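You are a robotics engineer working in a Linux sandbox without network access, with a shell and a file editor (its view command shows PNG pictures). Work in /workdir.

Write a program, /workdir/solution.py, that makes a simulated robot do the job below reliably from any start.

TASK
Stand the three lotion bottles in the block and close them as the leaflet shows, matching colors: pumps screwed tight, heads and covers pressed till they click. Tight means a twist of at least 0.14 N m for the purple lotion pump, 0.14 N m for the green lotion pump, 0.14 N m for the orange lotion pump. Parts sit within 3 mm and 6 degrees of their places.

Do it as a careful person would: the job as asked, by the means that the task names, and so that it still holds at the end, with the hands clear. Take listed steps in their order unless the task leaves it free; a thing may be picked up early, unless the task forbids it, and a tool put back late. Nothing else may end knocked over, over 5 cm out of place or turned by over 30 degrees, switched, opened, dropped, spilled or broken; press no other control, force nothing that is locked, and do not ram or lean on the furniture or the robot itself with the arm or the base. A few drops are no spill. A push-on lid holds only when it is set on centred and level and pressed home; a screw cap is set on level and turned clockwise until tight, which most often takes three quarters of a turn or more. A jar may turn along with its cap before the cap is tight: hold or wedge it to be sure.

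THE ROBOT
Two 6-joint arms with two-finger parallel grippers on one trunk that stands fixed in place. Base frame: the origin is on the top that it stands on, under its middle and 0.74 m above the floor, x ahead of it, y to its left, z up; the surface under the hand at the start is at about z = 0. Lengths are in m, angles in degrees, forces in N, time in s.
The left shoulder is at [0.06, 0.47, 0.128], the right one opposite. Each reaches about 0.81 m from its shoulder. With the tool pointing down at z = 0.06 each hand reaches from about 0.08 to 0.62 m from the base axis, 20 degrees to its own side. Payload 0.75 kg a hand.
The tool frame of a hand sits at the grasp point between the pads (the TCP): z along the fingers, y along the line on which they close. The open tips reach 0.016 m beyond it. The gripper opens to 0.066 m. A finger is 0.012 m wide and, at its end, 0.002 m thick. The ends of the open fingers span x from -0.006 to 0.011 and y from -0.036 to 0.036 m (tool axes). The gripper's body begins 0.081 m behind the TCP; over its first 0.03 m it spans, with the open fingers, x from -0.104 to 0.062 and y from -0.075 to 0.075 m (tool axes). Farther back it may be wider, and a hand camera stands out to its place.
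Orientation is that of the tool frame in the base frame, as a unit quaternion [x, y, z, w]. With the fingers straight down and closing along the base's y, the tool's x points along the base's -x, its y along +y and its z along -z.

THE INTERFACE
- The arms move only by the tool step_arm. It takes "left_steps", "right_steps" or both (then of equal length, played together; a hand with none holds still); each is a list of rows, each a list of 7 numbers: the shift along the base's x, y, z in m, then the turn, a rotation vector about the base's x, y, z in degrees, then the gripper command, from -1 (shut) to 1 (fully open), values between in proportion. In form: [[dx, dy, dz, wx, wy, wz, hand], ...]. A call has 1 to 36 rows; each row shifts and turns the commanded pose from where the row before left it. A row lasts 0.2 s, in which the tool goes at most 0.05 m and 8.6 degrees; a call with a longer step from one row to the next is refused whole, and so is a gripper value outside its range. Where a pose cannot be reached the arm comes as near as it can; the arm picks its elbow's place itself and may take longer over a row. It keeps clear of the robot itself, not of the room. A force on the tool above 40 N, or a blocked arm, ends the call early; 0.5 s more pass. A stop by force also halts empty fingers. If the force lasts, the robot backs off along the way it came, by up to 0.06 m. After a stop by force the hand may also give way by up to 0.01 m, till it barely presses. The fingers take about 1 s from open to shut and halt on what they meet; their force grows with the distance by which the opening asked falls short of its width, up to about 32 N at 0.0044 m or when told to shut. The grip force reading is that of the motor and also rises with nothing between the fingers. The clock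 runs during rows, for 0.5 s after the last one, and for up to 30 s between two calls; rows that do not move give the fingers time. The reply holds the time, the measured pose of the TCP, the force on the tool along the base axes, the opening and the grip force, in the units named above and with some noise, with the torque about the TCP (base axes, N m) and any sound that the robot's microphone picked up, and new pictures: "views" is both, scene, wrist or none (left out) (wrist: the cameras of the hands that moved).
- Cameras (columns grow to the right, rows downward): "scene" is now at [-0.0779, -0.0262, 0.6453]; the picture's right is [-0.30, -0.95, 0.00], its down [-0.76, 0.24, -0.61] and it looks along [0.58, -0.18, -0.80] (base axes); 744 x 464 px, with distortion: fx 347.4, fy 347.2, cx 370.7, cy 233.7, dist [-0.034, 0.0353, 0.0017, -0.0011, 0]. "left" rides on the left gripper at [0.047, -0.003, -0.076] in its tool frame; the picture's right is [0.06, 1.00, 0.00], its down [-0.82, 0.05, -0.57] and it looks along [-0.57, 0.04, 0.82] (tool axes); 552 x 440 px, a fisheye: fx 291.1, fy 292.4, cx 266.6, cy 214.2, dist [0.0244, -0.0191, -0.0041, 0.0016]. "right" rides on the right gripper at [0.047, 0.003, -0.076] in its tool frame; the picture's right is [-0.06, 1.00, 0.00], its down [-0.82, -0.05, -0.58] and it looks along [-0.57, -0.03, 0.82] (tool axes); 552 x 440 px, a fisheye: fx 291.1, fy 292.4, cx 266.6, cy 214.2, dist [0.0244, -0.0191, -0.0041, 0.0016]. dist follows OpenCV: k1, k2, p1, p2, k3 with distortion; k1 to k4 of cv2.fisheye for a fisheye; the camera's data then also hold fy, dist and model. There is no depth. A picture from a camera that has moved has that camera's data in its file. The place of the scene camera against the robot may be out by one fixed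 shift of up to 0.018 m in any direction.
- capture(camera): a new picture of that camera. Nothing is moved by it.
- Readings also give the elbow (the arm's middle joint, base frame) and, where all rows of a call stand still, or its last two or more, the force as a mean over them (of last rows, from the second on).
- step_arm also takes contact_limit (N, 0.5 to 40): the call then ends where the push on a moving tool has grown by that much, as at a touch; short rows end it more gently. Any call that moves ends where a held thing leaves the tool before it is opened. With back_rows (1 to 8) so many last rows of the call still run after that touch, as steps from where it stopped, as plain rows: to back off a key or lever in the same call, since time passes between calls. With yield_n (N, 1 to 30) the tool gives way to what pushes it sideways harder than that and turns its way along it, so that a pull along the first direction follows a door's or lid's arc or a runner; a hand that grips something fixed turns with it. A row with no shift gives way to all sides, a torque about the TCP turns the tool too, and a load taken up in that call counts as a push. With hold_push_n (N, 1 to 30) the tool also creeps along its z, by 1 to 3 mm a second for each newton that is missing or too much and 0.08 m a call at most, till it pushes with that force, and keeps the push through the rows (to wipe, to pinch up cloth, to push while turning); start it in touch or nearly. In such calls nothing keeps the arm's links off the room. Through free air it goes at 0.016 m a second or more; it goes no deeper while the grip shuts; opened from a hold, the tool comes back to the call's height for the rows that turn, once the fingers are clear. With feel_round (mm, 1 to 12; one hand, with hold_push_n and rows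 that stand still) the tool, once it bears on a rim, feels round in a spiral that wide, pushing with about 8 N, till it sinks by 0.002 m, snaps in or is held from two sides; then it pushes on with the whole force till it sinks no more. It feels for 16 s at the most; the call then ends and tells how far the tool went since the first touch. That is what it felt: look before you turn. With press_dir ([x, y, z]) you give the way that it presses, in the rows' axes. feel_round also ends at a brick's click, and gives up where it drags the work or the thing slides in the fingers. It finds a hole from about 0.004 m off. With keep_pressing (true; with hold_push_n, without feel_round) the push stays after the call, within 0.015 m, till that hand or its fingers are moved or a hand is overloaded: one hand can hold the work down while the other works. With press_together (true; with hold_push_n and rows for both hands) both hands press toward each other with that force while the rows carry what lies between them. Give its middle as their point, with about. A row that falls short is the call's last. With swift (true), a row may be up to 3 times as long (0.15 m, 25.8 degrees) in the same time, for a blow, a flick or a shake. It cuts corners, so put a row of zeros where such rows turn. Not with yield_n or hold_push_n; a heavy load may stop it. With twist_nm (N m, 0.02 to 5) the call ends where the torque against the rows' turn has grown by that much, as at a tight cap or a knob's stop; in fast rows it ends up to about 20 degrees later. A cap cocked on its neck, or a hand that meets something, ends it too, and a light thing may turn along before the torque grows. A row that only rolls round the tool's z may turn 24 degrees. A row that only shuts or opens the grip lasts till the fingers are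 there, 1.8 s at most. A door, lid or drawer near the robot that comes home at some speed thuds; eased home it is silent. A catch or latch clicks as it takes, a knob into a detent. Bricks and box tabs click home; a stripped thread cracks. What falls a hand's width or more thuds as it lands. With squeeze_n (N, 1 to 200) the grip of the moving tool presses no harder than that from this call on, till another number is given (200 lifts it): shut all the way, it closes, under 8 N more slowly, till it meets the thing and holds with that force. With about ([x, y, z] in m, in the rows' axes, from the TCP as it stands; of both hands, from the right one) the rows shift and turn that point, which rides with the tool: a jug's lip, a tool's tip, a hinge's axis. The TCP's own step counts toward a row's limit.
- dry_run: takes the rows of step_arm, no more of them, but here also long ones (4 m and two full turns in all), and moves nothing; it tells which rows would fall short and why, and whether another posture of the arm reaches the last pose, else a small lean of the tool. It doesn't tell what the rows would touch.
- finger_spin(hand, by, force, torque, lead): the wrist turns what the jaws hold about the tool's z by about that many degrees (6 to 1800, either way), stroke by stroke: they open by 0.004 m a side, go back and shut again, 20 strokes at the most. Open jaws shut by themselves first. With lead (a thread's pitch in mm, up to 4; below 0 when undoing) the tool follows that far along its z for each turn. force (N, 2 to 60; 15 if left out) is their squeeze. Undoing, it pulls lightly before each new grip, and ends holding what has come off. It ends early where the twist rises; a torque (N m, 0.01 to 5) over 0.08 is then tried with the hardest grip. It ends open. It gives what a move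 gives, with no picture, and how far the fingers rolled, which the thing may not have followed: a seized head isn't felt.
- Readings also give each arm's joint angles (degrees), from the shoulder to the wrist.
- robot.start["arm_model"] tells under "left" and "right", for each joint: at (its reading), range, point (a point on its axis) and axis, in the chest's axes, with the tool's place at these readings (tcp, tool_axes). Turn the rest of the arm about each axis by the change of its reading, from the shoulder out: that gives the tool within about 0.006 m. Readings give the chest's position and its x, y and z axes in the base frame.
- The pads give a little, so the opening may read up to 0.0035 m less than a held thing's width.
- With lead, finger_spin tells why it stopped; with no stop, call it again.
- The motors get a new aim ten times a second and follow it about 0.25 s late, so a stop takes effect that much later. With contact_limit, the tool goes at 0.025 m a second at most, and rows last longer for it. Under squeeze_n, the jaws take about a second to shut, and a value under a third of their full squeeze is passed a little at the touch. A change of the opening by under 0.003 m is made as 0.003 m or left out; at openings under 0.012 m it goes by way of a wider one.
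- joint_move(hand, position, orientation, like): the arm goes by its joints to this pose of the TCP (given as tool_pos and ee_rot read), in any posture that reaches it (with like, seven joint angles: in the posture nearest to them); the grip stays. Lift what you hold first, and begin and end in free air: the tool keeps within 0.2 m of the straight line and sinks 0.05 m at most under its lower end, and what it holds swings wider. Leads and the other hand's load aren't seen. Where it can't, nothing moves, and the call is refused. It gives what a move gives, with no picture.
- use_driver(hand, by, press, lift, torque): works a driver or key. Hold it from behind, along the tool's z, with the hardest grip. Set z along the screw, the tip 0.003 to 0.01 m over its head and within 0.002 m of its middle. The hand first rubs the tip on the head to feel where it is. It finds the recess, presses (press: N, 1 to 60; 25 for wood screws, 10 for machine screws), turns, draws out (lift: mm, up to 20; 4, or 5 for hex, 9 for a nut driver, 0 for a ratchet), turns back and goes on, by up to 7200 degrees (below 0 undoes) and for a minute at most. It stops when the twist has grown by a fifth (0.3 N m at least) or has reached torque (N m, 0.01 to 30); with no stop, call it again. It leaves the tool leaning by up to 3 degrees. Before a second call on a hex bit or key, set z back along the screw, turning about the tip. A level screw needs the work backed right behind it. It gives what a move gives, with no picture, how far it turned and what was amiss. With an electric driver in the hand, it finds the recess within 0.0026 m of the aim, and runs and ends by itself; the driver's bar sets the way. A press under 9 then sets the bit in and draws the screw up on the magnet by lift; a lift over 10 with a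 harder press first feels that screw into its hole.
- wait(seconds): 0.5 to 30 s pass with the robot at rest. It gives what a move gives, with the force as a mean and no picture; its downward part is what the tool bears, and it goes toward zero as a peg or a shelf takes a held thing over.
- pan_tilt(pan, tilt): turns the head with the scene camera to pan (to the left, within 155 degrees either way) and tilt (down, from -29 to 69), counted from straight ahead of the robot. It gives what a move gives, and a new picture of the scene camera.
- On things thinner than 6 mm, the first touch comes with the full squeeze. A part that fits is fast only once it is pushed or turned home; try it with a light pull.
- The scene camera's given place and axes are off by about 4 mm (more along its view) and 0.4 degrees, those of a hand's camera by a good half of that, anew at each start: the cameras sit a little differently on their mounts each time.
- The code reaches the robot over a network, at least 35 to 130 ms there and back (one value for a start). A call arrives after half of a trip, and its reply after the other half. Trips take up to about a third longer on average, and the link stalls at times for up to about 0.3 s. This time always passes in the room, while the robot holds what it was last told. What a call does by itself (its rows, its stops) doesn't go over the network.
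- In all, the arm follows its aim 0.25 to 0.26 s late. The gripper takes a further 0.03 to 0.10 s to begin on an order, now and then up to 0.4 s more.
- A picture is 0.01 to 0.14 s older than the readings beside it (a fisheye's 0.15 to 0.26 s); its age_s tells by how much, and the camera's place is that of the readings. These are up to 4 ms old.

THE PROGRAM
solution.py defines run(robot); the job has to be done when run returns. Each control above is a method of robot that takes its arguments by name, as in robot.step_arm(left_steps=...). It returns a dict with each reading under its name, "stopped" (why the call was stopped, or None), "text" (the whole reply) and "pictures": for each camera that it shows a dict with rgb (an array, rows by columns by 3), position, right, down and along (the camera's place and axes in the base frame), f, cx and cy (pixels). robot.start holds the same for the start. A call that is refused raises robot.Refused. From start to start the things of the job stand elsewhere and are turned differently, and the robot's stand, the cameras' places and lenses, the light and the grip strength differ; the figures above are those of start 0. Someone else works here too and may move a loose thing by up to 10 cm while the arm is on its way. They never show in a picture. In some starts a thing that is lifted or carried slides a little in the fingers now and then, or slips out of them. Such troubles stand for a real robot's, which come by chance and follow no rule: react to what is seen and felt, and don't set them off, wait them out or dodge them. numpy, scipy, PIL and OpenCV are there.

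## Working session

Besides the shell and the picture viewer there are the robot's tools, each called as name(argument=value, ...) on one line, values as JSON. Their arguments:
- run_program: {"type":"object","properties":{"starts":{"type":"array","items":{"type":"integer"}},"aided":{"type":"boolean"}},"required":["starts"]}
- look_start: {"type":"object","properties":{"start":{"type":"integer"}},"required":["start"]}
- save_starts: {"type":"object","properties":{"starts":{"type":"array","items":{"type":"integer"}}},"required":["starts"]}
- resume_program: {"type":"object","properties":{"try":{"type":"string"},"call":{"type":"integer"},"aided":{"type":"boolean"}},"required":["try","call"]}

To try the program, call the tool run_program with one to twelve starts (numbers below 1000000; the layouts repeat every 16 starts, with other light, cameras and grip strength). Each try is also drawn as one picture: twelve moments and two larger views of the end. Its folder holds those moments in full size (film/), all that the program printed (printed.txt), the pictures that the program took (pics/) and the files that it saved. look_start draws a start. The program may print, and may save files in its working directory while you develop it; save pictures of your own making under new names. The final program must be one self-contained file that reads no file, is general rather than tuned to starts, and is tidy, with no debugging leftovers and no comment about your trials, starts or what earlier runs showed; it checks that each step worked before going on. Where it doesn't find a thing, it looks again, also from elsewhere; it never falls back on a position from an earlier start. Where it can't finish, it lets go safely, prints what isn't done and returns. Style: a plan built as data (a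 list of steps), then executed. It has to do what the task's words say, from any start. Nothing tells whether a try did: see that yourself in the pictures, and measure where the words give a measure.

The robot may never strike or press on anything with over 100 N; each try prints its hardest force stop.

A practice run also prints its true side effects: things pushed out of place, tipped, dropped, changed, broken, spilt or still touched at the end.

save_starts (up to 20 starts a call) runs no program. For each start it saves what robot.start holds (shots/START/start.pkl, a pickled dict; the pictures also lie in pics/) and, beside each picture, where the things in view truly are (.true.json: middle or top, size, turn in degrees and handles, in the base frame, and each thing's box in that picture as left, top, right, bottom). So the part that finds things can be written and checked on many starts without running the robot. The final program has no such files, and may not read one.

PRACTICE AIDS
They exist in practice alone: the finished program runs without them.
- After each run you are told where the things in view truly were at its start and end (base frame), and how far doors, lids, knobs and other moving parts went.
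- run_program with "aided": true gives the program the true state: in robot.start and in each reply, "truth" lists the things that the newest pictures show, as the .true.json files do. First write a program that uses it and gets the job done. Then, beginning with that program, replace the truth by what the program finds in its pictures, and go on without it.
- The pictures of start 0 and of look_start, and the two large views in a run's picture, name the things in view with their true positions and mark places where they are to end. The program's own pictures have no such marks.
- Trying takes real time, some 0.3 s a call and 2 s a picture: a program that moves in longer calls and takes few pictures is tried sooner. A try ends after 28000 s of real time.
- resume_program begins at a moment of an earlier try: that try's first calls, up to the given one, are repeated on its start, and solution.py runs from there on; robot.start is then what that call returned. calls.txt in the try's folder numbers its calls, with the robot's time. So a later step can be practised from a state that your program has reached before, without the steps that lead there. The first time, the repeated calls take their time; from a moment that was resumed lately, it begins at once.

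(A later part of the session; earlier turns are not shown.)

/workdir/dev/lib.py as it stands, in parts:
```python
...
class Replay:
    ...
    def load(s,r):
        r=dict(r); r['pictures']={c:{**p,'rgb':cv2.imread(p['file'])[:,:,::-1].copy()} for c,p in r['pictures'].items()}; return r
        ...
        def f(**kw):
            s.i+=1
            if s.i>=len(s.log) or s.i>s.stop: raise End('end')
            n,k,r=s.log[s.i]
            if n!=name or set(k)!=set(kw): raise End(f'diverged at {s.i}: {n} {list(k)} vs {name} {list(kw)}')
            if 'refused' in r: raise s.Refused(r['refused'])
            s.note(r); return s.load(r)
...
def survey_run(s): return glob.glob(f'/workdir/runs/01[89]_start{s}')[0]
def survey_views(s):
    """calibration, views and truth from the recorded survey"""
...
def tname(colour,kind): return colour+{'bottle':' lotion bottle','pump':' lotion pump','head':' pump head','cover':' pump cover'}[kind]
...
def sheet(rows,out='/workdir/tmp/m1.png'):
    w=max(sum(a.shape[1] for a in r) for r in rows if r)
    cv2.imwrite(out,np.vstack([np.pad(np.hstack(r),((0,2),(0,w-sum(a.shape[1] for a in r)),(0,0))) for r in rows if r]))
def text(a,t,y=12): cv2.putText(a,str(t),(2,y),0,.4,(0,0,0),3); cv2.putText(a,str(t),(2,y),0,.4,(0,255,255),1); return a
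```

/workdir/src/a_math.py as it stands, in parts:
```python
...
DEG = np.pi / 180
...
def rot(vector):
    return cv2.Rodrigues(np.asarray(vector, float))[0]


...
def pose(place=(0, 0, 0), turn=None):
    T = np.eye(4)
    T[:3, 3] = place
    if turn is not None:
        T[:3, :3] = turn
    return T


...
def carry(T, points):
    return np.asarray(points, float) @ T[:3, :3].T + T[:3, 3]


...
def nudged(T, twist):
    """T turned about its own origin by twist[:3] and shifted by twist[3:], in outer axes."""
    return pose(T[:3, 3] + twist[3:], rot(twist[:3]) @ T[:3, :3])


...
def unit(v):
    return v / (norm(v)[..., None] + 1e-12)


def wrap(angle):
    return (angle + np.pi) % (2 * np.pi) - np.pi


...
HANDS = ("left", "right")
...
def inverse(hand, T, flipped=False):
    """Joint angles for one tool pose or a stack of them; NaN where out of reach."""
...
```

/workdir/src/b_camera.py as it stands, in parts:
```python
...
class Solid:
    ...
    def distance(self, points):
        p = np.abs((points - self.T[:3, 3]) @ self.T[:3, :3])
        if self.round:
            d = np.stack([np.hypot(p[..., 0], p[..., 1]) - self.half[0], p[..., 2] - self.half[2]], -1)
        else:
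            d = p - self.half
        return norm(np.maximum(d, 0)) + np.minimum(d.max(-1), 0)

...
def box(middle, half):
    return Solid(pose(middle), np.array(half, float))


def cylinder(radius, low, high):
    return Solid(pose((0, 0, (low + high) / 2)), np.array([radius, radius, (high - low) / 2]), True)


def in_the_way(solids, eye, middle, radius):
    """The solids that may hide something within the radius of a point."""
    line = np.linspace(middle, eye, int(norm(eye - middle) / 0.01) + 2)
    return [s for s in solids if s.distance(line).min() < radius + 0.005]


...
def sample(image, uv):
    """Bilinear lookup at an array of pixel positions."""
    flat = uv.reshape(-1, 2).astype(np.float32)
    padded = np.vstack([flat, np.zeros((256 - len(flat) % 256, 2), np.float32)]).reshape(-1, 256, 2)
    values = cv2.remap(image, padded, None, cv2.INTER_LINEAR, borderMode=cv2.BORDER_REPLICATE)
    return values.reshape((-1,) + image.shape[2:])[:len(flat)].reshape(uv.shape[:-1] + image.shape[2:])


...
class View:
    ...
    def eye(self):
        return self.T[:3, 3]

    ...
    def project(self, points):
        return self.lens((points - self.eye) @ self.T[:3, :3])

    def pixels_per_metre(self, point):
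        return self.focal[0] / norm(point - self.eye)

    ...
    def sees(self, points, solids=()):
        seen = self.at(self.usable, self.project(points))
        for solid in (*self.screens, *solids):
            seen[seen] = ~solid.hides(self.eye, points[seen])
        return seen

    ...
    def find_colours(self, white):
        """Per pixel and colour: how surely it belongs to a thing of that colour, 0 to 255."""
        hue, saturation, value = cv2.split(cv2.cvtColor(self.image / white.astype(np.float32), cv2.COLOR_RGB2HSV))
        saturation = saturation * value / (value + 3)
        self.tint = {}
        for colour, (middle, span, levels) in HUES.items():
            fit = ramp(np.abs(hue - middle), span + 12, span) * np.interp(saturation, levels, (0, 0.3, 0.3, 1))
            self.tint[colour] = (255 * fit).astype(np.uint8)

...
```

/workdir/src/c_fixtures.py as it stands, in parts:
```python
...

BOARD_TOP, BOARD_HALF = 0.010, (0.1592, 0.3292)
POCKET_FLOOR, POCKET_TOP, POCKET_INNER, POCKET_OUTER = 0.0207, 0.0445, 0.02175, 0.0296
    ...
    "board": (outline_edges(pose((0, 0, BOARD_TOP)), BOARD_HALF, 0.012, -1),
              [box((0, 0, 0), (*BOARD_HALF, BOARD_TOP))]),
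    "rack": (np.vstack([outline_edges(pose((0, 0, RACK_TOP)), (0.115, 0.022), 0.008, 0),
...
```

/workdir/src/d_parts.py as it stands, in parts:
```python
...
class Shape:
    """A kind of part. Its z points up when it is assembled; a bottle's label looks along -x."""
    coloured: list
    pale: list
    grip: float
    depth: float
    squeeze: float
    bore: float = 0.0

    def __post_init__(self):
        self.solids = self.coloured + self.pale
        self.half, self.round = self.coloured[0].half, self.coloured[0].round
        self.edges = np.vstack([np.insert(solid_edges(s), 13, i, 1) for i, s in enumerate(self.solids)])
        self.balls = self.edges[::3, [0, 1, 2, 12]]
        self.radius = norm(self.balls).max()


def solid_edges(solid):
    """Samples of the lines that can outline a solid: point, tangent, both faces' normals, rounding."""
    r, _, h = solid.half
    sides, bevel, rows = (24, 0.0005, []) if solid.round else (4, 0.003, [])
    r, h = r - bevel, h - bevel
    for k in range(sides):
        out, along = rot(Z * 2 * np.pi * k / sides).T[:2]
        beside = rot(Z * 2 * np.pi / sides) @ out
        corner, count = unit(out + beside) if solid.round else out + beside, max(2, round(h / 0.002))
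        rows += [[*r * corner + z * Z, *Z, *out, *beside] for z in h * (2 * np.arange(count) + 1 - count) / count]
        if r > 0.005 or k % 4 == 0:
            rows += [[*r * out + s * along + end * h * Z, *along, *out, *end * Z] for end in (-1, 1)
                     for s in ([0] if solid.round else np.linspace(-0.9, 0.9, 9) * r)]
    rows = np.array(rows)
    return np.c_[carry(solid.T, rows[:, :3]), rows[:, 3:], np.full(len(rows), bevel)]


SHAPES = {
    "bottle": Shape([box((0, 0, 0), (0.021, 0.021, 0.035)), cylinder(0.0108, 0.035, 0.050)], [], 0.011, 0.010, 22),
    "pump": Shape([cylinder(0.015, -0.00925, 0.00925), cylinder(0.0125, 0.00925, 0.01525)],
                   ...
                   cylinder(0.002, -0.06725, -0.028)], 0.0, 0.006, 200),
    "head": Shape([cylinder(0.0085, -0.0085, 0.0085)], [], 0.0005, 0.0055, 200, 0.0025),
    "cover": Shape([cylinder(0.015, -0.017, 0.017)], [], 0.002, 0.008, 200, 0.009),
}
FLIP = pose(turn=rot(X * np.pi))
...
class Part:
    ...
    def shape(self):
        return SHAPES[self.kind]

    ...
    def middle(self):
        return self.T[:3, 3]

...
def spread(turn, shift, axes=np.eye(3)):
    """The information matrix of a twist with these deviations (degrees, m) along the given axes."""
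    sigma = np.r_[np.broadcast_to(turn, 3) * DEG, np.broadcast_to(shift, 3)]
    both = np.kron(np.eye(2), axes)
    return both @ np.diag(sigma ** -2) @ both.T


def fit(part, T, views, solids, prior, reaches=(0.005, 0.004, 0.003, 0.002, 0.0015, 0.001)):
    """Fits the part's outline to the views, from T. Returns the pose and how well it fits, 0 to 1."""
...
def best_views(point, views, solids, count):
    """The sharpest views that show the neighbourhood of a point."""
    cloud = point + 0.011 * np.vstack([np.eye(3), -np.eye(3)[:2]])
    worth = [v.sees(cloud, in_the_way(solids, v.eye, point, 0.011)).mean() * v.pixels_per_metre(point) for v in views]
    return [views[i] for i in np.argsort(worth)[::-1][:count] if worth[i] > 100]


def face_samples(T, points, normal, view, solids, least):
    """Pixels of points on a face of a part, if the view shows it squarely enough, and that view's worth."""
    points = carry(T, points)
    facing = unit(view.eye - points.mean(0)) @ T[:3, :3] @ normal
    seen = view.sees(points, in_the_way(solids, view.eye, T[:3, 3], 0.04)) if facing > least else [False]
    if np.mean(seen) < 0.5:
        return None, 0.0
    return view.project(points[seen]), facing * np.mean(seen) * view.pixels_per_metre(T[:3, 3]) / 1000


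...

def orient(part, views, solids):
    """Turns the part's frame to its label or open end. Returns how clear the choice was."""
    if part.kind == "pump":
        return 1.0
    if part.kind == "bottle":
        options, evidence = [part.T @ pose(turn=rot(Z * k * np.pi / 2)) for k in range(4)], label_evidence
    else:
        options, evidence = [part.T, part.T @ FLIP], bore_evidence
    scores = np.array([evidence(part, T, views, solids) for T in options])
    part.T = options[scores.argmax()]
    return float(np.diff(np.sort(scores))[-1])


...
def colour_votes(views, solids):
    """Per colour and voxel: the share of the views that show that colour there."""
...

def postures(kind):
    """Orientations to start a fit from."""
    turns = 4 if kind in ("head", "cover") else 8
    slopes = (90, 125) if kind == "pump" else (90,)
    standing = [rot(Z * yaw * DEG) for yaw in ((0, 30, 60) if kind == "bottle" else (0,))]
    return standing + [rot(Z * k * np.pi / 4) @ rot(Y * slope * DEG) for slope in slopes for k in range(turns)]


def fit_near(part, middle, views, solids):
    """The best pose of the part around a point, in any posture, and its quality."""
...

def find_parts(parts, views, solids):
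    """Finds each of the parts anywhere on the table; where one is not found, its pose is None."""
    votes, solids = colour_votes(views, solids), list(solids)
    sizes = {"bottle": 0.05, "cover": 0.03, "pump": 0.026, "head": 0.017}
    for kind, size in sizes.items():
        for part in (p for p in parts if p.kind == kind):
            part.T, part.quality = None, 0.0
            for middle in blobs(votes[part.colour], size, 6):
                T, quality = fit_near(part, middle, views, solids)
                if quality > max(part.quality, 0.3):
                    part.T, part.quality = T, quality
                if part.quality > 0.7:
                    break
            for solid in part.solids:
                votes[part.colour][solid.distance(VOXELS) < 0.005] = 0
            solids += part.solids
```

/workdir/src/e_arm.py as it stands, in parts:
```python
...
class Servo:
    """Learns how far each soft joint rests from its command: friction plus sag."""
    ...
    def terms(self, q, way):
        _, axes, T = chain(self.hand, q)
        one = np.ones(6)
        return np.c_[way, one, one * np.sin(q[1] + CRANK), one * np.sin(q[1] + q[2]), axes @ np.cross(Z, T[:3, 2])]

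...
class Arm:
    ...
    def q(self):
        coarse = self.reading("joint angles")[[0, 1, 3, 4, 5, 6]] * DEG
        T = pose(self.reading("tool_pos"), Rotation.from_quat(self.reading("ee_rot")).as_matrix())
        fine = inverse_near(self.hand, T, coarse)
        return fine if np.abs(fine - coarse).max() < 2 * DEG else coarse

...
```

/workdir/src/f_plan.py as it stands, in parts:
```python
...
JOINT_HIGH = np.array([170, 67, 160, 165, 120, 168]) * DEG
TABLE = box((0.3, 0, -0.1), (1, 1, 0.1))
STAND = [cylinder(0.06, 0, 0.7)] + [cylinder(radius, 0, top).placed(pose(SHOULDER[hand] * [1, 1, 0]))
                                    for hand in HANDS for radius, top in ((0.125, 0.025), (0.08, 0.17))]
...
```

```bash
cd /workdir && python3 - <<'E'
p='src/d_parts.py'; s=open(p).read()
s=s.replace('(4, 0.003, [])','(4, 0.004, [])').replace('cylinder(0.0108, 0.035, 0.050)','cylinder(0.011, 0.035, 0.050)')
s=s.replace('''def find_parts(parts, views, solids):
    """Finds each of the parts anywhere on the table; where one is not found, its pose is None."""
    votes, solids = colour_votes(views, solids), list(solids)
''','''def rests(part, T, solids):
    """Whether the part at T lies on something, neither floating nor sunk in."""
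    balls = part.shape.balls
    points = carry(T, balls[:, :3])
    gaps = np.min([s.distance(points) for s in solids], 0) - balls[:, 3]
    lowered = np.min([s.distance(points - 0.003 * Z) for s in solids], 0) - balls[:, 3]
    return ((lowered < 0.001) & (lowered < gaps - 0.002)).any() and np.percentile(gaps, 3) > -0.003


def find_parts(parts, views, solids):
    """Finds each of the parts anywhere on the table; where one is not found, its pose is None."""
    votes, solids = colour_votes(views, solids), [TABLE, *solids]
''').replace('''                T, quality = fit_near(part, middle, views, solids)
''','''                T, quality = fit_near(part, middle, views, solids)
                quality *= 1 if rests(part, T, solids) else 0.6
''').replace("if part.quality > 0.7:","if part.quality > 0.65:")
open(p,'w').write(s)
p='src/f_plan.py'; s=open(p).read()
s=s.replace('TABLE = box((0.3, 0, -0.1), (1, 1, 0.1))\n','')
open(p,'w').write(s)
p='src/c_fixtures.py'; s=open(p).read()
s=s.replace('BOARD_TOP, BOARD_HALF = 0.010,','TABLE = box((0.3, 0, -0.1), (1, 1, 0.1003))\nBOARD_TOP, BOARD_HALF = 0.010,').replace('[box((0, 0, 0), (*BOARD_HALF, BOARD_TOP))]','[box((0, 0, 0.0004), (*BOARD_HALF, BOARD_TOP))]')
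open(p,'w').write(s)
E
cd dev; export OMP_NUM_THREADS=1 OPENBLAS_NUM_THREADS=1; (python3 t19.py 0 1 2 3 4 5 6 7 > ../tmp/o1 & python3 t19.py 8 9 10 11 12 13 14 15 > ../tmp/o2; wait); cat ../tmp/o1 ../tmp/o2 | sed 's/ q0/ /g; s/ e[012] t-\?[0-3]\b//g; s/ y-\?[0-2]\b//g'
```

```text
0 12s purple bottle MISSING | green bottle MISSING | ob .69 m0.6 | pp .80 m1.0 | green pump MISSING | op .77 m1.0 | ph .72 m1.0 | gh .70 m0.8 | oh .73 m1.0 | pc .71 m0.8 | gc .74 m0.9 | oc .90 m0.9
1 9s pb .75 m0.5 | gb .68 m0.6 | ob .76 m0.2 | pp .71 m1.0 | gp .75 m1.0 | op .76 m1.0 | ph .78 m1.0 | gh .63 m0.9 e1 t5 | oh .68 m1.0 | pc .69 m0.9 | gc .76 m1.0 | oc .71 m1.0
2 14s pb .68 m0.6 | gb .68 m0.5 | orange bottle MISSING | pp .69 m1.0 | gp .51 m1.0 | op .74 m1.0 | ph .63 m1.0 | gh .78 m0.6 | oh .70 m1.0 | pc .63 m1.0 | gc .72 m1.0 | oc .65 m0.9
3 14s purple bottle MISSING | gb .61 m0.0 | orange bottle MISSING | pp .77 m1.0 | gp .46 m1.0 e9 t15!!! | op .69 m1.0 | ph .65 m1.0 | gh .66 m0.9 | oh .65 m1.0 | pc .73 m1.0 | gc .69 m1.0 | oc .77 m1.0
4 12s pb .68 m0.6 | gb .68 m0.3 | orange bottle MISSING | pp .76 m1.0 | gp .69 m1.0 | op .62 m1.0 | ph .70 m1.0 | gh .85 m0.9 | oh .69 m1.0 | pc .73 m1.0 | gc .65 m0.7 | oc .80 m0.9
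5 9s purple bottle MISSING | gb .70 m0.7 | ob .76 m0.2 | pp .72 m1.0 | gp .77 m1.0 | op .79 m1.0 | ph .73 m0.9 | gh .82 m0.9 | oh .76 m1.0 | pc .71 m0.5 | gc .82 m1.0 | oc .74 m1.0
6 10s pb .74 m1.0 | gb .67 m1.2 | orange bottle MISSING | pp .81 m1.0 | gp .73 m1.0 | op .69 m1.0 | ph .86 m1.0 | gh .63 m0.7 | oh .63 m1.0 | pc .75 m1.0 | gc .81 m1.0 | oc .82 m0.9
7 9s pb .74 m0.6 | gb .68 m0.7 | orange bottle MISSING | pp .72 m1.0 | gp .77 m1.0 | op .66 m1.0 | ph .73 m1.0 | gh .82 m0.9 | oh .79 m1.0 | pc .66 m0.4 | gc .73 m1.0 | oc .67 m0.9
8 11s purple bottle MISSING | gb .75 m0.0 | ob .71 m0.4 | pp .65 m1.0 | gp .67 m1.0 | op .74 m1.0 | ph .72 m1.0 | gh .58 m1.0 e1 t4 | oh .62 m1.0 | pc .73 m0.3 | gc .57 m0.9 | oc .70 m1.0
9 13s purple bottle MISSING | gb .68 m0.4 | orange bottle MISSING | pp .71 m1.0 | gp .63 m1.0 | op .70 m1.0 | ph .73 m1.0 | gh .66 m0.6 | oh .76 m1.0 | pc .69 m0.7 | gc .78 m1.0 | oc .79 m0.9
10 13s purple bottle MISSING | green bottle MISSING | ob .64 m0.4 y-180 | pp .74 m1.0 | gp .72 m1.0 | op .76 m1.0 | ph .66 m1.0 | gh .73 m0.9 | oh .61 m0.9 | pc .73 m1.0 | gc .78 m1.0 | oc .83 m0.9
11 11s purple bottle MISSING | gb .71 m0.7 | ob .73 m0.5 | pp .67 m1.0 | gp .66 m1.0 | op .65 m1.0 | ph .76 m1.0 | gh .72 m0.9 | oh .64 m1.0 | pc .59 m0.3 | gc .68 m1.0 | oc .71 m0.9
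12 17s purple bottle MISSING | gb .61 m1.3 | ob .61 m0.6 | pp .77 m1.0 | green pump MISSING | op .73 m1.0 | ph .68 m1.0 | gh .58 m0.4 | oh .63 m1.0 | pc .73 m1.0 | gc .78 m1.0 | oc .73 m0.9
13 9s pb .72 m0.4 | gb .67 m0.6 | ob .76 m0.9 | pp .79 m1.0 | gp .76 m1.0 | op .71 m1.0 | ph .72 m1.0 | gh .82 m0.9 | oh .62 m1.0 | pc .69 m1.0 | gc .76 m1.0 | oc .68 m0.9
14 16s pb .77 m1.1 | green bottle MISSING | orange bottle MISSING | pp .63 m1.0 | gp .65 m1.0 | op .68 m1.0 | ph .70 m1.0 | gh .71 m1.0 | oh .57 m1.0 | pc .65 m1.0 | gc .72 m1.0 | oc .67 m0.9
15 12s pb .71 m0.5 | gb .72 m0.7 | orange bottle MISSING | pp .43 m1.0 e18 t39!!! | gp .72 m1.0 | op .75 m1.0 | ph .67 m1.0 | gh .75 m0.9 | oh .63 m0.9 | pc .73 m1.0 | gc .80 m1.0 | oc .68 m0.9
```

```bash
cd /workdir && python3 - <<'E'
p='src/d_parts.py'; s=open(p).read()
a=s.index('def postures(kind)'); b=s.index('def rests(')
s=s[:a]+'''def support_height(point, solids):
    """The height of the first surface below a point."""
    line = np.linspace(point, point * [1, 1, 0], 200)
    inside = np.min([s.distance(line) for s in solids], 0) < 0
    return line[inside.argmax(), 2] if inside.any() else 0.0


def resting_poses(part, middle, floor):
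    """The ways in which the part may stand or lie near a point, to start a fit from."""
    turns = {"bottle": 8, "pump": 16}.get(part.kind, 4)
    options = [rot(Z * yaw * DEG) for yaw in ((0, 30, 60) if part.kind == "bottle" else (0,))]
    options += [rot(Z * k * np.pi / max(turns / 2, 4)) @ rot(Y * np.pi / 2) for k in range(turns)]
    if part.kind == "pump":
        options += [rot(Z * k * np.pi / 4) @ rot(Y * slope * DEG) for k in range(8) for slope in (78, 123)]
    for R in options:
        height = np.abs(R[2]) @ part.shape.half if abs(R[2, 2]) > 0.9 else part.shape.half[0]
        yield pose(np.r_[middle[:2] - 0.003 * R[:2, 2] * (len(part.shape.solids) > 1), floor + height], R)


def fit_near(part, middle, views, solids):
    """The best pose of the part around a point, in any posture, and its quality."""
    views = best_views(middle, views, solids, 6)
    fits = [fit(part, T, views[:4], solids, spread((1, 1, 6), (0.01, 0.01, 0.0006)), (0.007, 0.005, 0.003))
            for T in resting_poses(part, middle, support_height(middle, solids))]
    fits = [fit(part, T, views, solids, spread(10, 0.01), (0.003, 0.002, 0.0015, 0.001))
            for T, _ in sorted(fits, key=lambda f: -f[1])[:4]]
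    return max(fits, key=lambda f: f[1])


'''+s[b:]
open(p,'w').write(s)
E
cd dev; export OMP_NUM_THREADS=1 OPENBLAS_NUM_THREADS=1; cat > all19.sh <<'E'
export OMP_NUM_THREADS=1 OPENBLAS_NUM_THREADS=1
(python3 t19.py 0 1 2 3 4 5 6 7 > ../tmp/o1 & python3 t19.py 8 9 10 11 12 13 14 15 > ../tmp/o2; wait); cat ../tmp/o1 ../tmp/o2 | sed 's/ q0/ /g; s/ e[012] t-\?[0-3]\b//g; s/ y-\?[0-2]\b//g; s/ m\(1\..\|0\.[6-9]\)//g; s/ | / /g'
E
bash all19.sh
```

```text
0 9s pb .72 m0.4 gb .70 ob .71 pp .80 gp .80 op .76 ph .72 gh .82 oh .73 pc .70 gc .73 oc .89
1 10s pb .75 m0.5 gb .68 ob .76 m0.2 pp .70 gp .75 op .76 ph .77 gh .64 e1 t4 oh .68 pc .69 gc .76 oc .71
2 15s pb .68 gb .68 m0.5 ob .68 m0.4 pp .69 gp .50 op .73 ph .63 gh .76 oh .70 pc .63 gc .71 oc .69
3 15s pb .60 gb .61 m0.0 ob .63 m0.5 pp .77 gp .66 op .69 ph .65 gh .67 oh .65 pc .73 gc .70 oc .77
4 9s pb .68 gb .69 m0.3 ob .69 m0.5 pp .77 gp .74 op .74 ph .70 gh .85 oh .69 pc .73 gc .65 oc .80
5 9s pb .70 gb .70 ob .76 pp .72 gp .79 op .78 ph .73 gh .82 oh .76 pc .72 m0.5 gc .83 oc .76
6 11s pb .74 gb .67 ob .66 m0.5 pp .81 gp .77 op .69 ph .86 gh .62 oh .64 pc .76 gc .80 oc .82
7 13s pb .74 gb .68 ob .72 m0.5 pp .72 gp .78 op .65 ph .73 gh .82 oh .79 pc .66 m0.4 gc .75 oc .67
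8 12s pb .69 m0.5 gb .75 m0.0 ob .71 m0.4 pp .65 gp .67 op .74 ph .72 gh .57 oh .63 pc .74 m0.0 gc .57 oc .71
9 10s pb .76 gb .68 m0.4 ob .75 pp .71 gp .75 op .70 ph .73 gh .66 oh .76 pc .69 gc .78 oc .78
10 13s pb .63 m0.0 gb .63 ob .67 m0.0 y-180 pp .75 gp .72 op .75 ph .66 gh .74 oh .72 pc .73 gc .77 oc .84
11 11s pb .67 m0.5 gb .72 ob .73 m0.5 pp .67 gp .66 op .65 ph .76 gh .72 oh .64 pc .59 m0.3 gc .68 oc .72
12 15s pb .67 gb .61 ob .61 pp .76 gp .75 op .73 ph .67 gh .58 m0.4 oh .63 pc .73 gc .79 oc .73
13 10s pb .72 m0.4 gb .67 ob .76 pp .79 gp .76 op .71 ph .73 gh .82 oh .61 pc .69 gc .76 oc .68
14 19s pb .77 gb .68 m0.5 ob .67 pp .64 gp .64 op .68 ph .71 gh .70 oh .57 pc .64 gc .71 oc .66
15 10s pb .71 m0.5 gb .72 ob .68 m0.5 pp .76 gp .72 op .74 ph .67 gh .75 oh .63 pc .73 gc .80 oc .67
```

```bash
cd /workdir/dev && cat > t22.py <<'E'
from t19 import *
rows=[]
for s in (1,10,4):
    cal,views,truth=survey_views(s); sol=cal.solids(); parts=[Part(c,k,T) for c,k,T in pickle.load(open(f'../tmp/parts{s}.pkl','rb'))]; row=[]
    for p in parts[:3]:
        o=sol+[x for q in parts if q is not p for x in q.solids]; t=truth[tname(p.colour,'bottle')]
        T=min([p.T@pose(turn=rot(Z*k*np.pi/2)) for k in range(4)],key=lambda T:abs(wrap(np.arctan2(T[1,0],T[0,0])-(t['yaw']+90)*DEG)))
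        P=np.array([[[-.021,-y,z] for y in np.arange(-.025,.025,.0005)] for z in np.arange(.04,-.04,-.0005)])
        ws=[face_samples(T,[[-.0215,0,0],[-.0215,0,.01]],-X,v,o,.1)[1] for v in views]
        for i in np.argsort(ws)[::-1][:4]:
            if ws[i]: row.append(text(sample(views[i].image,views[i].project(carry(T,P)))[:,:,::-1].astype(np.uint8).copy(),'%.2f'%ws[i]))
    rows.append(row)
sheet(rows)
E
python3 t22.py
```

```text
(no output)
```

View /workdir/tmp/m1.png

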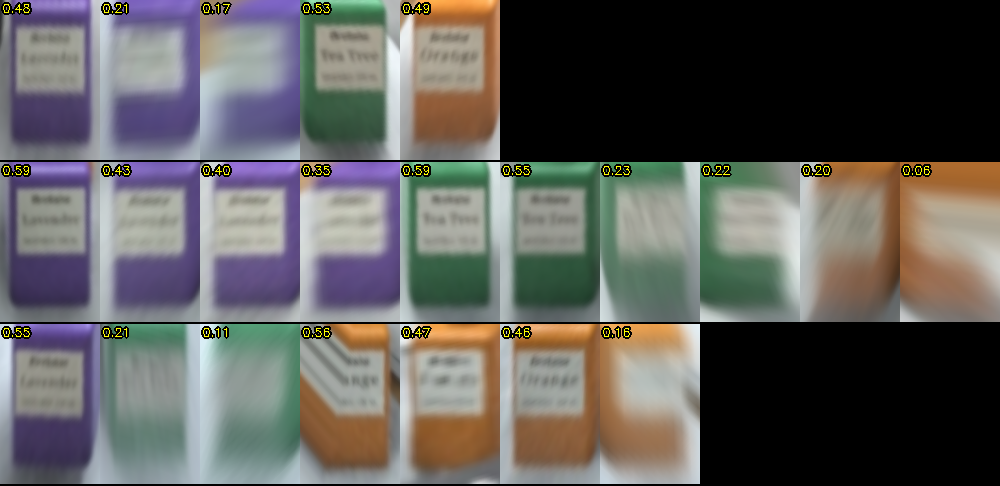

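```bash
cd /workdir && python3 - <<'E'
p='src/d_parts.py'; s=open(p).read()
a=s.index('def face_samples('); b=s.index('def orient(')
s=s[:a]+'''def face_colours(T, points, normal, view, solids):
    """The colours at points on a face of a part and this view's worth, which is 0 if it sees them badly."""
    points = carry(T, points)
    facing = unit(view.eye - points.mean(0)) @ T[:3, :3] @ normal
    if facing < 0.25 or not view.sees(points, in_the_way(solids, view.eye, T[:3, 3], 0.04)).all():
        return None, 0.0
    return sample(view.image, view.project(points)), facing ** 2 * view.pixels_per_metre(T[:3, 3]) / 1000


def label_sign(part, T, view, solids):
    """Above 0 if the face along -x of T shows the white label over its coloured foot; and the view's worth."""
    points = [[-0.021, y, z] for z in (0.003, 0.009, 0.015, -0.014, -0.018, -0.022) for y in (-0.009, 0, 0.009)]
    colours, worth = face_colours(T, points, -X, view, solids)
    if not worth:
        return 0.0, 0.0
    label, foot = (np.median(c / c.mean(1, keepdims=True), 0) / view.white - 1 for c in np.split(colours + 1, 2))
    return 4 * (0.55 - label @ foot / (foot @ foot + 1e-6)), worth


def bore_sign(part, T, view, solids):
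    """Above 0 if the end along -z of T is dark like an opening; and the view's worth."""
    shape = part.shape
    ring = np.array([rot(Z * a) @ X for a in np.arange(12) * np.pi / 6])
    colours, worth = face_colours(T, np.vstack([ring, ring / 2]) * shape.bore - shape.half[2] * Z, -Z, view, solids)
    if not worth:
        return 0.0, 0.0
    around, usual = (ring * 0.0062 - shape.half[2] * Z, 0.75) if part.kind == "head" else (shape.balls[:, :3] * 0.8, 0.45)
    bright = np.percentile(sample(view.image, view.project(carry(T, around))).max(1), 70)
    return 3 * np.log(usual * bright / (np.percentile(colours.max(1), 25) + 1)), worth


'''+s[b:]
s=s.replace('''        options, evidence = [part.T @ pose(turn=rot(Z * k * np.pi / 2)) for k in range(4)], label_evidence
    else:
        options, evidence = [part.T, part.T @ FLIP], bore_evidence
    scores = np.array([evidence(part, T, views, solids) for T in options])
''','''        options, sign = [part.T @ pose(turn=rot(Z * k * np.pi / 2)) for k in range(4)], label_sign
    else:
        options, sign = [part.T, part.T @ FLIP], bore_sign
    signs, worths = np.array([[sign(part, T, view, solids) for view in views] for T in options]).transpose(2, 0, 1)
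    scores = (np.clip(signs, -1, 1) * worths).sum(1) / (worths.sum(1) + 0.15)
''')
open(p,'w').write(s)
p='src/b_camera.py'; s=open(p).read()
s=s.replace('''        hue, saturation, value = cv2.split(cv2.cvtColor(self.image / white.astype(np.float32), cv2.COLOR_RGB2HSV))
''','''        self.white = white.astype(np.float32)
        hue, saturation, value = cv2.split(cv2.cvtColor(self.image / self.white, cv2.COLOR_RGB2HSV))
''')
open(p,'w').write(s)
E
cd dev && cat > t23.py <<'E'
from t19 import *
up={'head':[],'cover':[]}
for s in range(16):
    cal,views,truth=survey_views(s); sol=cal.solids(); parts=[Part(c,k,T) for c,k,T in pickle.load(open(f'../tmp/parts{s}.pkl','rb'))]; lab=[]
    for p in parts:
        o=sol+[x for q in parts if q is not p for x in q.solids]; t=truth[tname(p.colour,p.kind)]; m=orient(p,views,o)
        if p.kind=='bottle': lab.append('%.1f'%m+(' lying label z%.1f'%-p.T[2,0] if t['tilt'] else '' if abs(wrap(np.arctan2(p.T[1,0],p.T[0,0])-(t['yaw']+90)*DEG))<.1 else ' WRONG'))
        elif p.kind!='pump':
            f=lambda T:[(round(float(a),1),round(float(w),2)) for a,w in (bore_sign(p,T,v,o) for v in views) if w]
            if t['tilt']: print('   ',s,p,'%.1f'%m,'open',f(p.T),'closed',f(p.T@FLIP))
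            else: up[p.kind]+=[a for a,w in f(p.T@FLIP)]; assert p.upright
    print(s,lab)
for k in up: print(k,np.percentile(up[k],[1,10,50,90,99,100]))
E
python3 t23.py
```

```text
    0 purple cover 0.9 open [(1.4, 0.19), (1.9, 0.15), (1.1, 0.17), (2.1, 0.37)] closed []
0 ['1.5', '1.5', '0.7']
1 ['0.7', '0.8', '0.6']
    2 green head 0.7 open [(0.9, 0.32)] closed [(-0.3, 0.05)]
2 ['0.0', '0.0', '0.9']
3 ['0.9', '0.0 lying label z0.0', '0.8']
    4 green cover 0.8 open [(1.6, 0.15), (2.1, 0.33), (0.4, 0.21), (2.1, 0.3)] closed []
4 ['1.2', '0.0', '1.1']
    5 purple cover 0.5 open [(1.1, 0.05), (3.4, 0.4), (2.3, 0.27), (1.1, 0.18), (2.3, 0.25)] closed [(0.7, 0.18)]
5 ['0.8', '0.8', '0.6']
    6 green head 0.1 open [] closed [(-0.6, 0.03)]
6 ['1.2', '0.0', '0.9']
    7 purple cover 0.4 open [(0.4, 0.14), (2.4, 0.34), (-0.1, 0.21)] closed []
7 ['0.5', '0.0', '0.8']
    8 purple cover 0.1 open [(1.3, 0.04), (2.1, 0.33), (1.2, 0.09), (0.8, 0.19)] closed [(1.3, 0.27)]
    8 green cover 0.9 open [(1.5, 0.17), (0.7, 0.04), (1.8, 0.31), (1.5, 0.2), (2.3, 0.32)] closed []
8 ['0.9', '0.0 lying label z0.0', '0.7']
    9 green head 0.6 open [(0.7, 0.28)] closed [(-0.3, 0.06)]
    9 purple cover 0.8 open [(1.1, 0.19), (0.7, 0.05), (1.5, 0.29), (0.6, 0.21), (2.0, 0.35)] closed []
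9 ['0.7', '0.7', '0.7']
10 ['1.5', '1.2', '0.8']
    11 purple cover 0.4 open [(3.4, 0.39), (1.2, 0.16), (2.4, 0.16)] closed [(0.7, 0.25)]
    11 orange cover 1.0 open [(1.6, 0.12), (1.7, 0.36), (1.5, 0.37), (1.0, 0.17)] closed [(-0.6, 0.06)]
11 ['1.3', '0.7', '0.3']
    12 green head 0.1 open [] closed [(-0.3, 0.06)]
12 ['0.9', '1.1', '1.2']
13 ['0.8', '0.8', '1.3']
14 ['1.3', '0.8', '0.8']
15 ['0.7', '0.5', '0.9']
head [-1.2 -1.1 -1.  -0.8 -0.6 -0.4]
cover [-3.92 -3.6  -2.6  -2.4  -2.3  -2.3 ]
```

```bash
cd /workdir && python3 - <<'E'
p='src/d_parts.py'; s=open(p).read()
a=s.index('def bore_sign('); b=s.index('def orient(')
s=s[:a]+'''def bore_sign(part, T, view, solids):
    """Above 0 if the end along -z of T is a hollow, unevenly dark, and not a flat face; and the view's worth."""
    points = [rot(Z * k * np.pi / 6) @ [r, 0, -1] * part.shape.half for r in (0.2, 0.45, 0.7) for k in range(12)]
    colours, worth = face_colours(T, points, -Z, view, solids)
    if not worth:
        return 0.0, 0.0
    dark, bright = np.percentile(colours.max(1), [10, 85]) + 2
    return 6 * np.log(bright / dark / 1.3), worth


'''+s[b:]
s=s.replace("    bore: float = 0.0\n","").replace(", 200, 0.0025)",", 200)").replace(", 200, 0.009)",", 200)")
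open(p,'w').write(s)
E
cd dev; python3 t23.py | grep -v "^[0-9]"
```

```text
    0 purple cover 0.8 open [(0.9, 0.19), (3.9, 0.15), (2.4, 0.17), (3.0, 0.37)] closed []
    2 green head 0.8 open [(2.4, 0.32)] closed [(-0.5, 0.05)]
    4 green cover 0.7 open [(1.8, 0.15), (4.1, 0.33), (-0.0, 0.21), (4.7, 0.3)] closed []
    5 purple cover 1.3 open [(0.8, 0.05), (3.2, 0.4), (1.4, 0.27), (0.0, 0.18), (2.2, 0.25)] closed [(-1.0, 0.18)]
    6 green head 0.2 open [] closed [(-0.9, 0.03)]
    7 purple cover 0.2 open [(-0.3, 0.14), (4.6, 0.34), (-0.5, 0.21)] closed []
    8 purple cover 1.0 open [(1.0, 0.04), (1.6, 0.33), (0.4, 0.09), (-0.3, 0.19)] closed [(-0.9, 0.27)]
    8 green cover 0.8 open [(1.1, 0.17), (2.0, 0.04), (2.0, 0.31), (0.8, 0.2), (3.2, 0.32)] closed []
    9 green head 0.8 open [(2.5, 0.28)] closed [(-0.5, 0.06)]
    9 purple cover 0.6 open [(0.6, 0.19), (1.9, 0.05), (3.2, 0.29), (-0.3, 0.21), (3.6, 0.35)] closed []
    11 purple cover 1.1 open [(2.9, 0.39), (-0.8, 0.16), (1.0, 0.16)] closed [(-1.0, 0.25)]
    11 orange cover 0.3 open [(0.3, 0.12), (0.5, 0.36), (0.5, 0.37), (-0.9, 0.17)] closed [(-0.3, 0.06)]
    12 green head 0.1 open [] closed [(-0.3, 0.06)]
head [-1.5 -1.5 -1.3 -1.  -0.6 -0.3]
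cover [-1.6  -1.5  -1.4  -1.1  -0.62 -0.1 ]
```

```bash
cd /workdir && cat exp/p3.py exp/p4.py exp/p6.py exp/p7.py | cut -c1-260; for r in 013 015 016 017; do grep -h ">>" runs/${r}_start13/dbg.txt | cut -c1-330 | head -5; done
```

```text
def main(l,r):
    P='orange lotion pump'
    st(r,'resumed'); r.set_jaws(0,squeeze_n=200); st(r,'hard')
    x=r.send([],still=10,hold_push_n=5,feel_round=3); st(r,'felt'); cap('left','right'); tr(P)
    for k in range(6):
        x=L.call('finger_spin',hand='right',by=120,force=15,torque=.16,lead=3); st(r,'spun'); cap('left'); tr(P,'orange lotion bottle')
    cap('right')
def main(l,r):
    P='orange lotion pump'; pk=(.3253,-.0098)
    r.opening=.045; r.command=r.q
    r.sync(r.joints_for(G(*pk,.16,140))); st(r,'sync')
    go(r,G(*pk,.109,140),'down',pace=.01,settle=True)
    r.set_jaws(0,squeeze_n=200); st(r,'grip'); cap('left'); tr(P)
    def turn(deg,n=1,**kw):
        q7=r.q[5]; c=r.command.copy(); cmds=[]
        T=forward('right',c)
        for k in range(1,n+1):
            Tk=T@pose([.0025,0,0])@pose([0,0,0],rot(Z*deg*DEG*k/n))@pose([-.0025,0,0])
            cmds.append(inverse_near('right',Tk,c)); c=cmds[-1]
        x=r.send(cmds,still=3,**kw); st(r,'turn %.1f lag %.2f'%((r.q[5]-q7)/DEG,(r.command[5]-r.q[5])/DEG)); return x
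    for k in range(5): turn(28,4)
    cap('left'); tr(P)
    for k in range(40): 
        if r.q[5]>150*DEG: break
        turn(6,2)
        if k%2: cap('left'); tr(P,'orange lotion bottle')
def main(l,r):
    P='orange lotion pump'; H='orange pump head'; C='orange pump cover'; pk=(.3250,-.0100)
    jf(l,D(.35,.25,.2,-40,30)); jf(r,D(.25,-.2,.2,60))
    jm(l,D(.40,.2,.2,-10,50)); L.call('wait',seconds=1); cap('left')
    jm(l,D(.43,.1,.26,-10,55)); L.call('wait',seconds=1); cap('left')
    jm(l,D(.35,.25,.2,-40,30))
    jm(l,look_pose([*pk,.12],-90,12,.245)); st(l)
    h=(.195,-.017); r.opening=.04
    jm(r,G(*h,.16,73)); go(r,G(*h,.06,73),'above head'); cap('right'); 
    go(r,G(*h,.030,73),'at',pace=.008); r.settle(G(*h,.030,73),.0006,.001,4); st(r); cap('right')
    r.set_jaws(0,squeeze_n=200); st(r,'grip'); go(r,G(*h,.17,73),'lift'); cap('right'); tr(H)
    go(r,G(*pk,.17,73),'over'); go(r,G(*pk,.152,73),'hover',pace=.008); r.settle(G(*pk,.152,73),.0005,.0015,4); st(r); cap('left','right'); tr(H,P)
    r.send([],still=10,hold_push_n=5,feel_round=3); st(r,'felt'); cap('left','right'); tr(H,P)
    for f in(10,15,20,25,30):
        r.send([],still=10,hold_push_n=f); st(r,'push %d'%f); cap('left'); tr(H,P)
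def rel(a,d,n=3):
    g=2*a.opening/.066-1; L.call('step_arm',**{a.hand+'_steps':[[*np.array(d)/n,0,0,0,g]]*n+[[0]*6+[g]]*2}); st(a,'rel')
def main(l,r):
    P='orange lotion pump'; H='orange pump head'; C='orange pump cover'; pk=(.3255,-.0095)
    rel(r,[0,0,.02]); r.set_jaws(.045); st(r,'open'); rel(r,[0,-.0,.06]); cap('left','right'); tr(H,P)
    h=(.176,-.294); r.opening=.055
    jm(r,G(*h,.16,50)); go(r,G(*h,.07,50),'above'); cap('right'); 
    go(r,G(*h,.026,50),'at',pace=.008); r.settle(G(*h,.026,50),.0006,.001,4); st(r); cap('right')
    r.set_jaws(0,squeeze_n=200); st(r,'grip'); go(r,G(*h,.18,50),'lift'); cap('right'); tr(C)
    go(r,G(*pk,.18,50),'over'); go(r,G(*pk,.17,50),'hover',pace=.008); r.settle(G(*pk,.17,50),.0005,.0015,4); st(r); cap('left','right'); tr(C,P)
    go(r,G(*pk,.147,50),'hover',pace=.005); r.settle(G(*pk,.147,50),.0005,.0015,4); st(r); cap('left','right'); tr(C,P)
    r.send([],still=10,hold_push_n=5,feel_round=3); st(r,'felt'); cap('left','right'); tr(C,P)
    rel(r,[0,0,.004]); r.set_jaws(.045); st(r,'open'); tr(C)
    rel(r,[0,0,.05]); cap('left','right'); tr(C,P); r.set_jaws(0); jm(r,G(*pk,.185,50));  go(r,G(*pk,.168,50),'hover'); r.settle(G(*pk,.168,50),.001,.002,3); st(r)
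    for f in(10,15,20,25,30):
        r.send([],still=10,hold_push_n=f); st(r,'push %d'%f); cap('left'); tr(C,P)
    rel(r,[0,0,.05]); r.set_jaws(.066); cap('left','right'); tr(C,H,P)
   >> 221 step_arm ['the right tool went since the first touch: [0.0, -0.0014, -0.0036]']
   >> 228 step_arm ['heard: snap']
   >> 265 step_arm ['the right tool went since the first touch: [-0.0019, -0.0005, -0.0055]', 'heard: snap', 'stopped in row 10 (right hand): it sank and bears again, or is held from two sides; the commanded pose is now the measured one']
```

```bash
cd /workdir && cat exp/p5.py | cut -c1-260; grep -h -B1 -A1 "stopped\|twist" runs/01[0-4]_start13/dbg.txt | cut -c1-260 | head -24; cd dev; cat > t24.py <<'E'
from lib import *
# feed-forward error of the survey moves
import builtins
E=[]
for s in range(16):
    R=Replay(survey_run(s)); cmd={}; row=[]
    for n,kw,r in R.log[1:]:
        if n=='joint_move': cmd[kw['hand']]=pose(kw['position'],Rotation.from_quat(kw['orientation']).as_matrix()); prev=None
        if n=='step_arm':
            h='left' if 'left_steps' in kw else 'right'; qs=[inverse(h,cmd[h])]
            for w in kw[h+'_steps']:
                cmd[h]=nudged(cmd[h],np.r_[np.array(w[3:6])*DEG,w[:3]])
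                if any(w[:6]): qs.append(inverse(h,cmd[h]))
            if len(qs)>2:
                q=inverse(h,pose(r[h+'_tool_pos'],Rotation.from_quat(r[h+'_ee_rot']).as_matrix())); way=np.sign(qs[-1]-qs[-2]); sv=Servo(h)
                row.append((h,q,way,qs[-1]-q,sv.terms(q,way),np.abs(qs[-1]-qs[-4 if len(qs)>4 else 0])>2*DEG))
    E.append(row)
for j in range(6):
    G=[];res=[]
    for row in E:
        for h in HANDS:
            A=np.array([x[4][j] for x in row if x[0]==h and x[5][j]]); b=np.array([x[3][j] for x in row if x[0]==h and x[5][j]])/DEG
            if len(b)<3: continue
            G.append((A,b))
    A=np.vstack([g[0] for g in G]); b=np.concatenate([g[1] for g in G]); w=np.linalg.solve(A.T@A+.3*np.eye(5),A.T@b)
    print(j,len(b),w,'rms %.2f'%np.std(b-A@w),'per-arm mean sd %.2f'%np.std([np.mean(g[1]-g[0]@w) for g in G]),'band sd %.2f'%np.std([np.mean((g[1]-g[0]@w)*g[0][:,0]) for g in G]),'default rms %.2f'%np.sqrt(np.mean((b-A@Servo('left').gains[j]/DEG)**2)))
E
python3 t24.py
```

```text
def main(l,r):
    P='orange lotion pump'; pk=(.3253,-.0098)
    r.opening=.045; r.command=r.q
    r.sync(r.joints_for(G(*pk,.16,170))); st(r,'sync')
    def stroke(y0,y1,z,pace,**kw):
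        n=int(abs(y1-y0)/pace+.99); path=[r.joints_for(G(*pk,z-.003*(y0-y)/360,y)) for y in np.linspace(y0,y1,n+1)[1:]]
        q7=r.q[5]; x=r.follow(np.array(path),still=3,learn=False,**kw); st(r,'turn %.1f lag %.2f'%((r.q[5]-q7)/DEG,(r.command[5]-r.q[5])/DEG)); return x
    go(r,G(*pk,.114,170),'down',pace=.01); r.settle(G(*pk,.114,170),.0006,.0015,3); st(r)
    r.set_jaws(0,squeeze_n=200); st(r,'grip'); cap('left'); tr(P)
    for k in range(4): stroke(170-60*k,110-60*k,.114-.0005*k,8,twist_nm=.2); cap('left'); tr(P)
    r.set_jaws(.045); stroke(-70,170,.112,8); r.settle(G(*pk,.111,170),.0006,.0015,3); st(r)
    r.set_jaws(0); stroke(170,50,.111,8,twist_nm=.2); cap('left'); tr(P)
    for k in range(22): 
        stroke(50-8*k,42-8*k,.110,4); cap('left'); tr(P)
        if L.state['right_torque'][2]>.3: break
    r.set_jaws(.045); cap('left'); tr(P,'orange lotion bottle'); st(r)
0 224 [ 0.17  0.02 -0.01 -0.04  0.  ] rms 0.15 per-arm mean sd 0.05 band sd 0.06 default rms 0.17
1 129 [ 1.02 -0.24 -1.55 -0.24  0.04] rms 0.19 per-arm mean sd 0.09 band sd 0.12 default rms 0.34
2 129 [ 0.4  -0.23  0.11 -0.22 -0.01] rms 0.26 per-arm mean sd 0.12 band sd 0.12 default rms 0.29Traceback (most recent call last):
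  File "/workdir/dev/t24.py", line 25, in <module>
    A=np.vstack([g[0] for g in G]); b=np.concatenate([g[1] for g in G]); w=np.linalg.solve(A.T@A+.3*np.eye(5),A.T@b)
    return _nx.concatenate(arrs, 0, dtype=dtype, casting=casting)
           ~~~~~~~~~~~~~~~^^^^^^^^^^^^^^^^^^^^^^^^^^^^^^^^^^^^^^^
ValueError: need at least one array to concatenate
```

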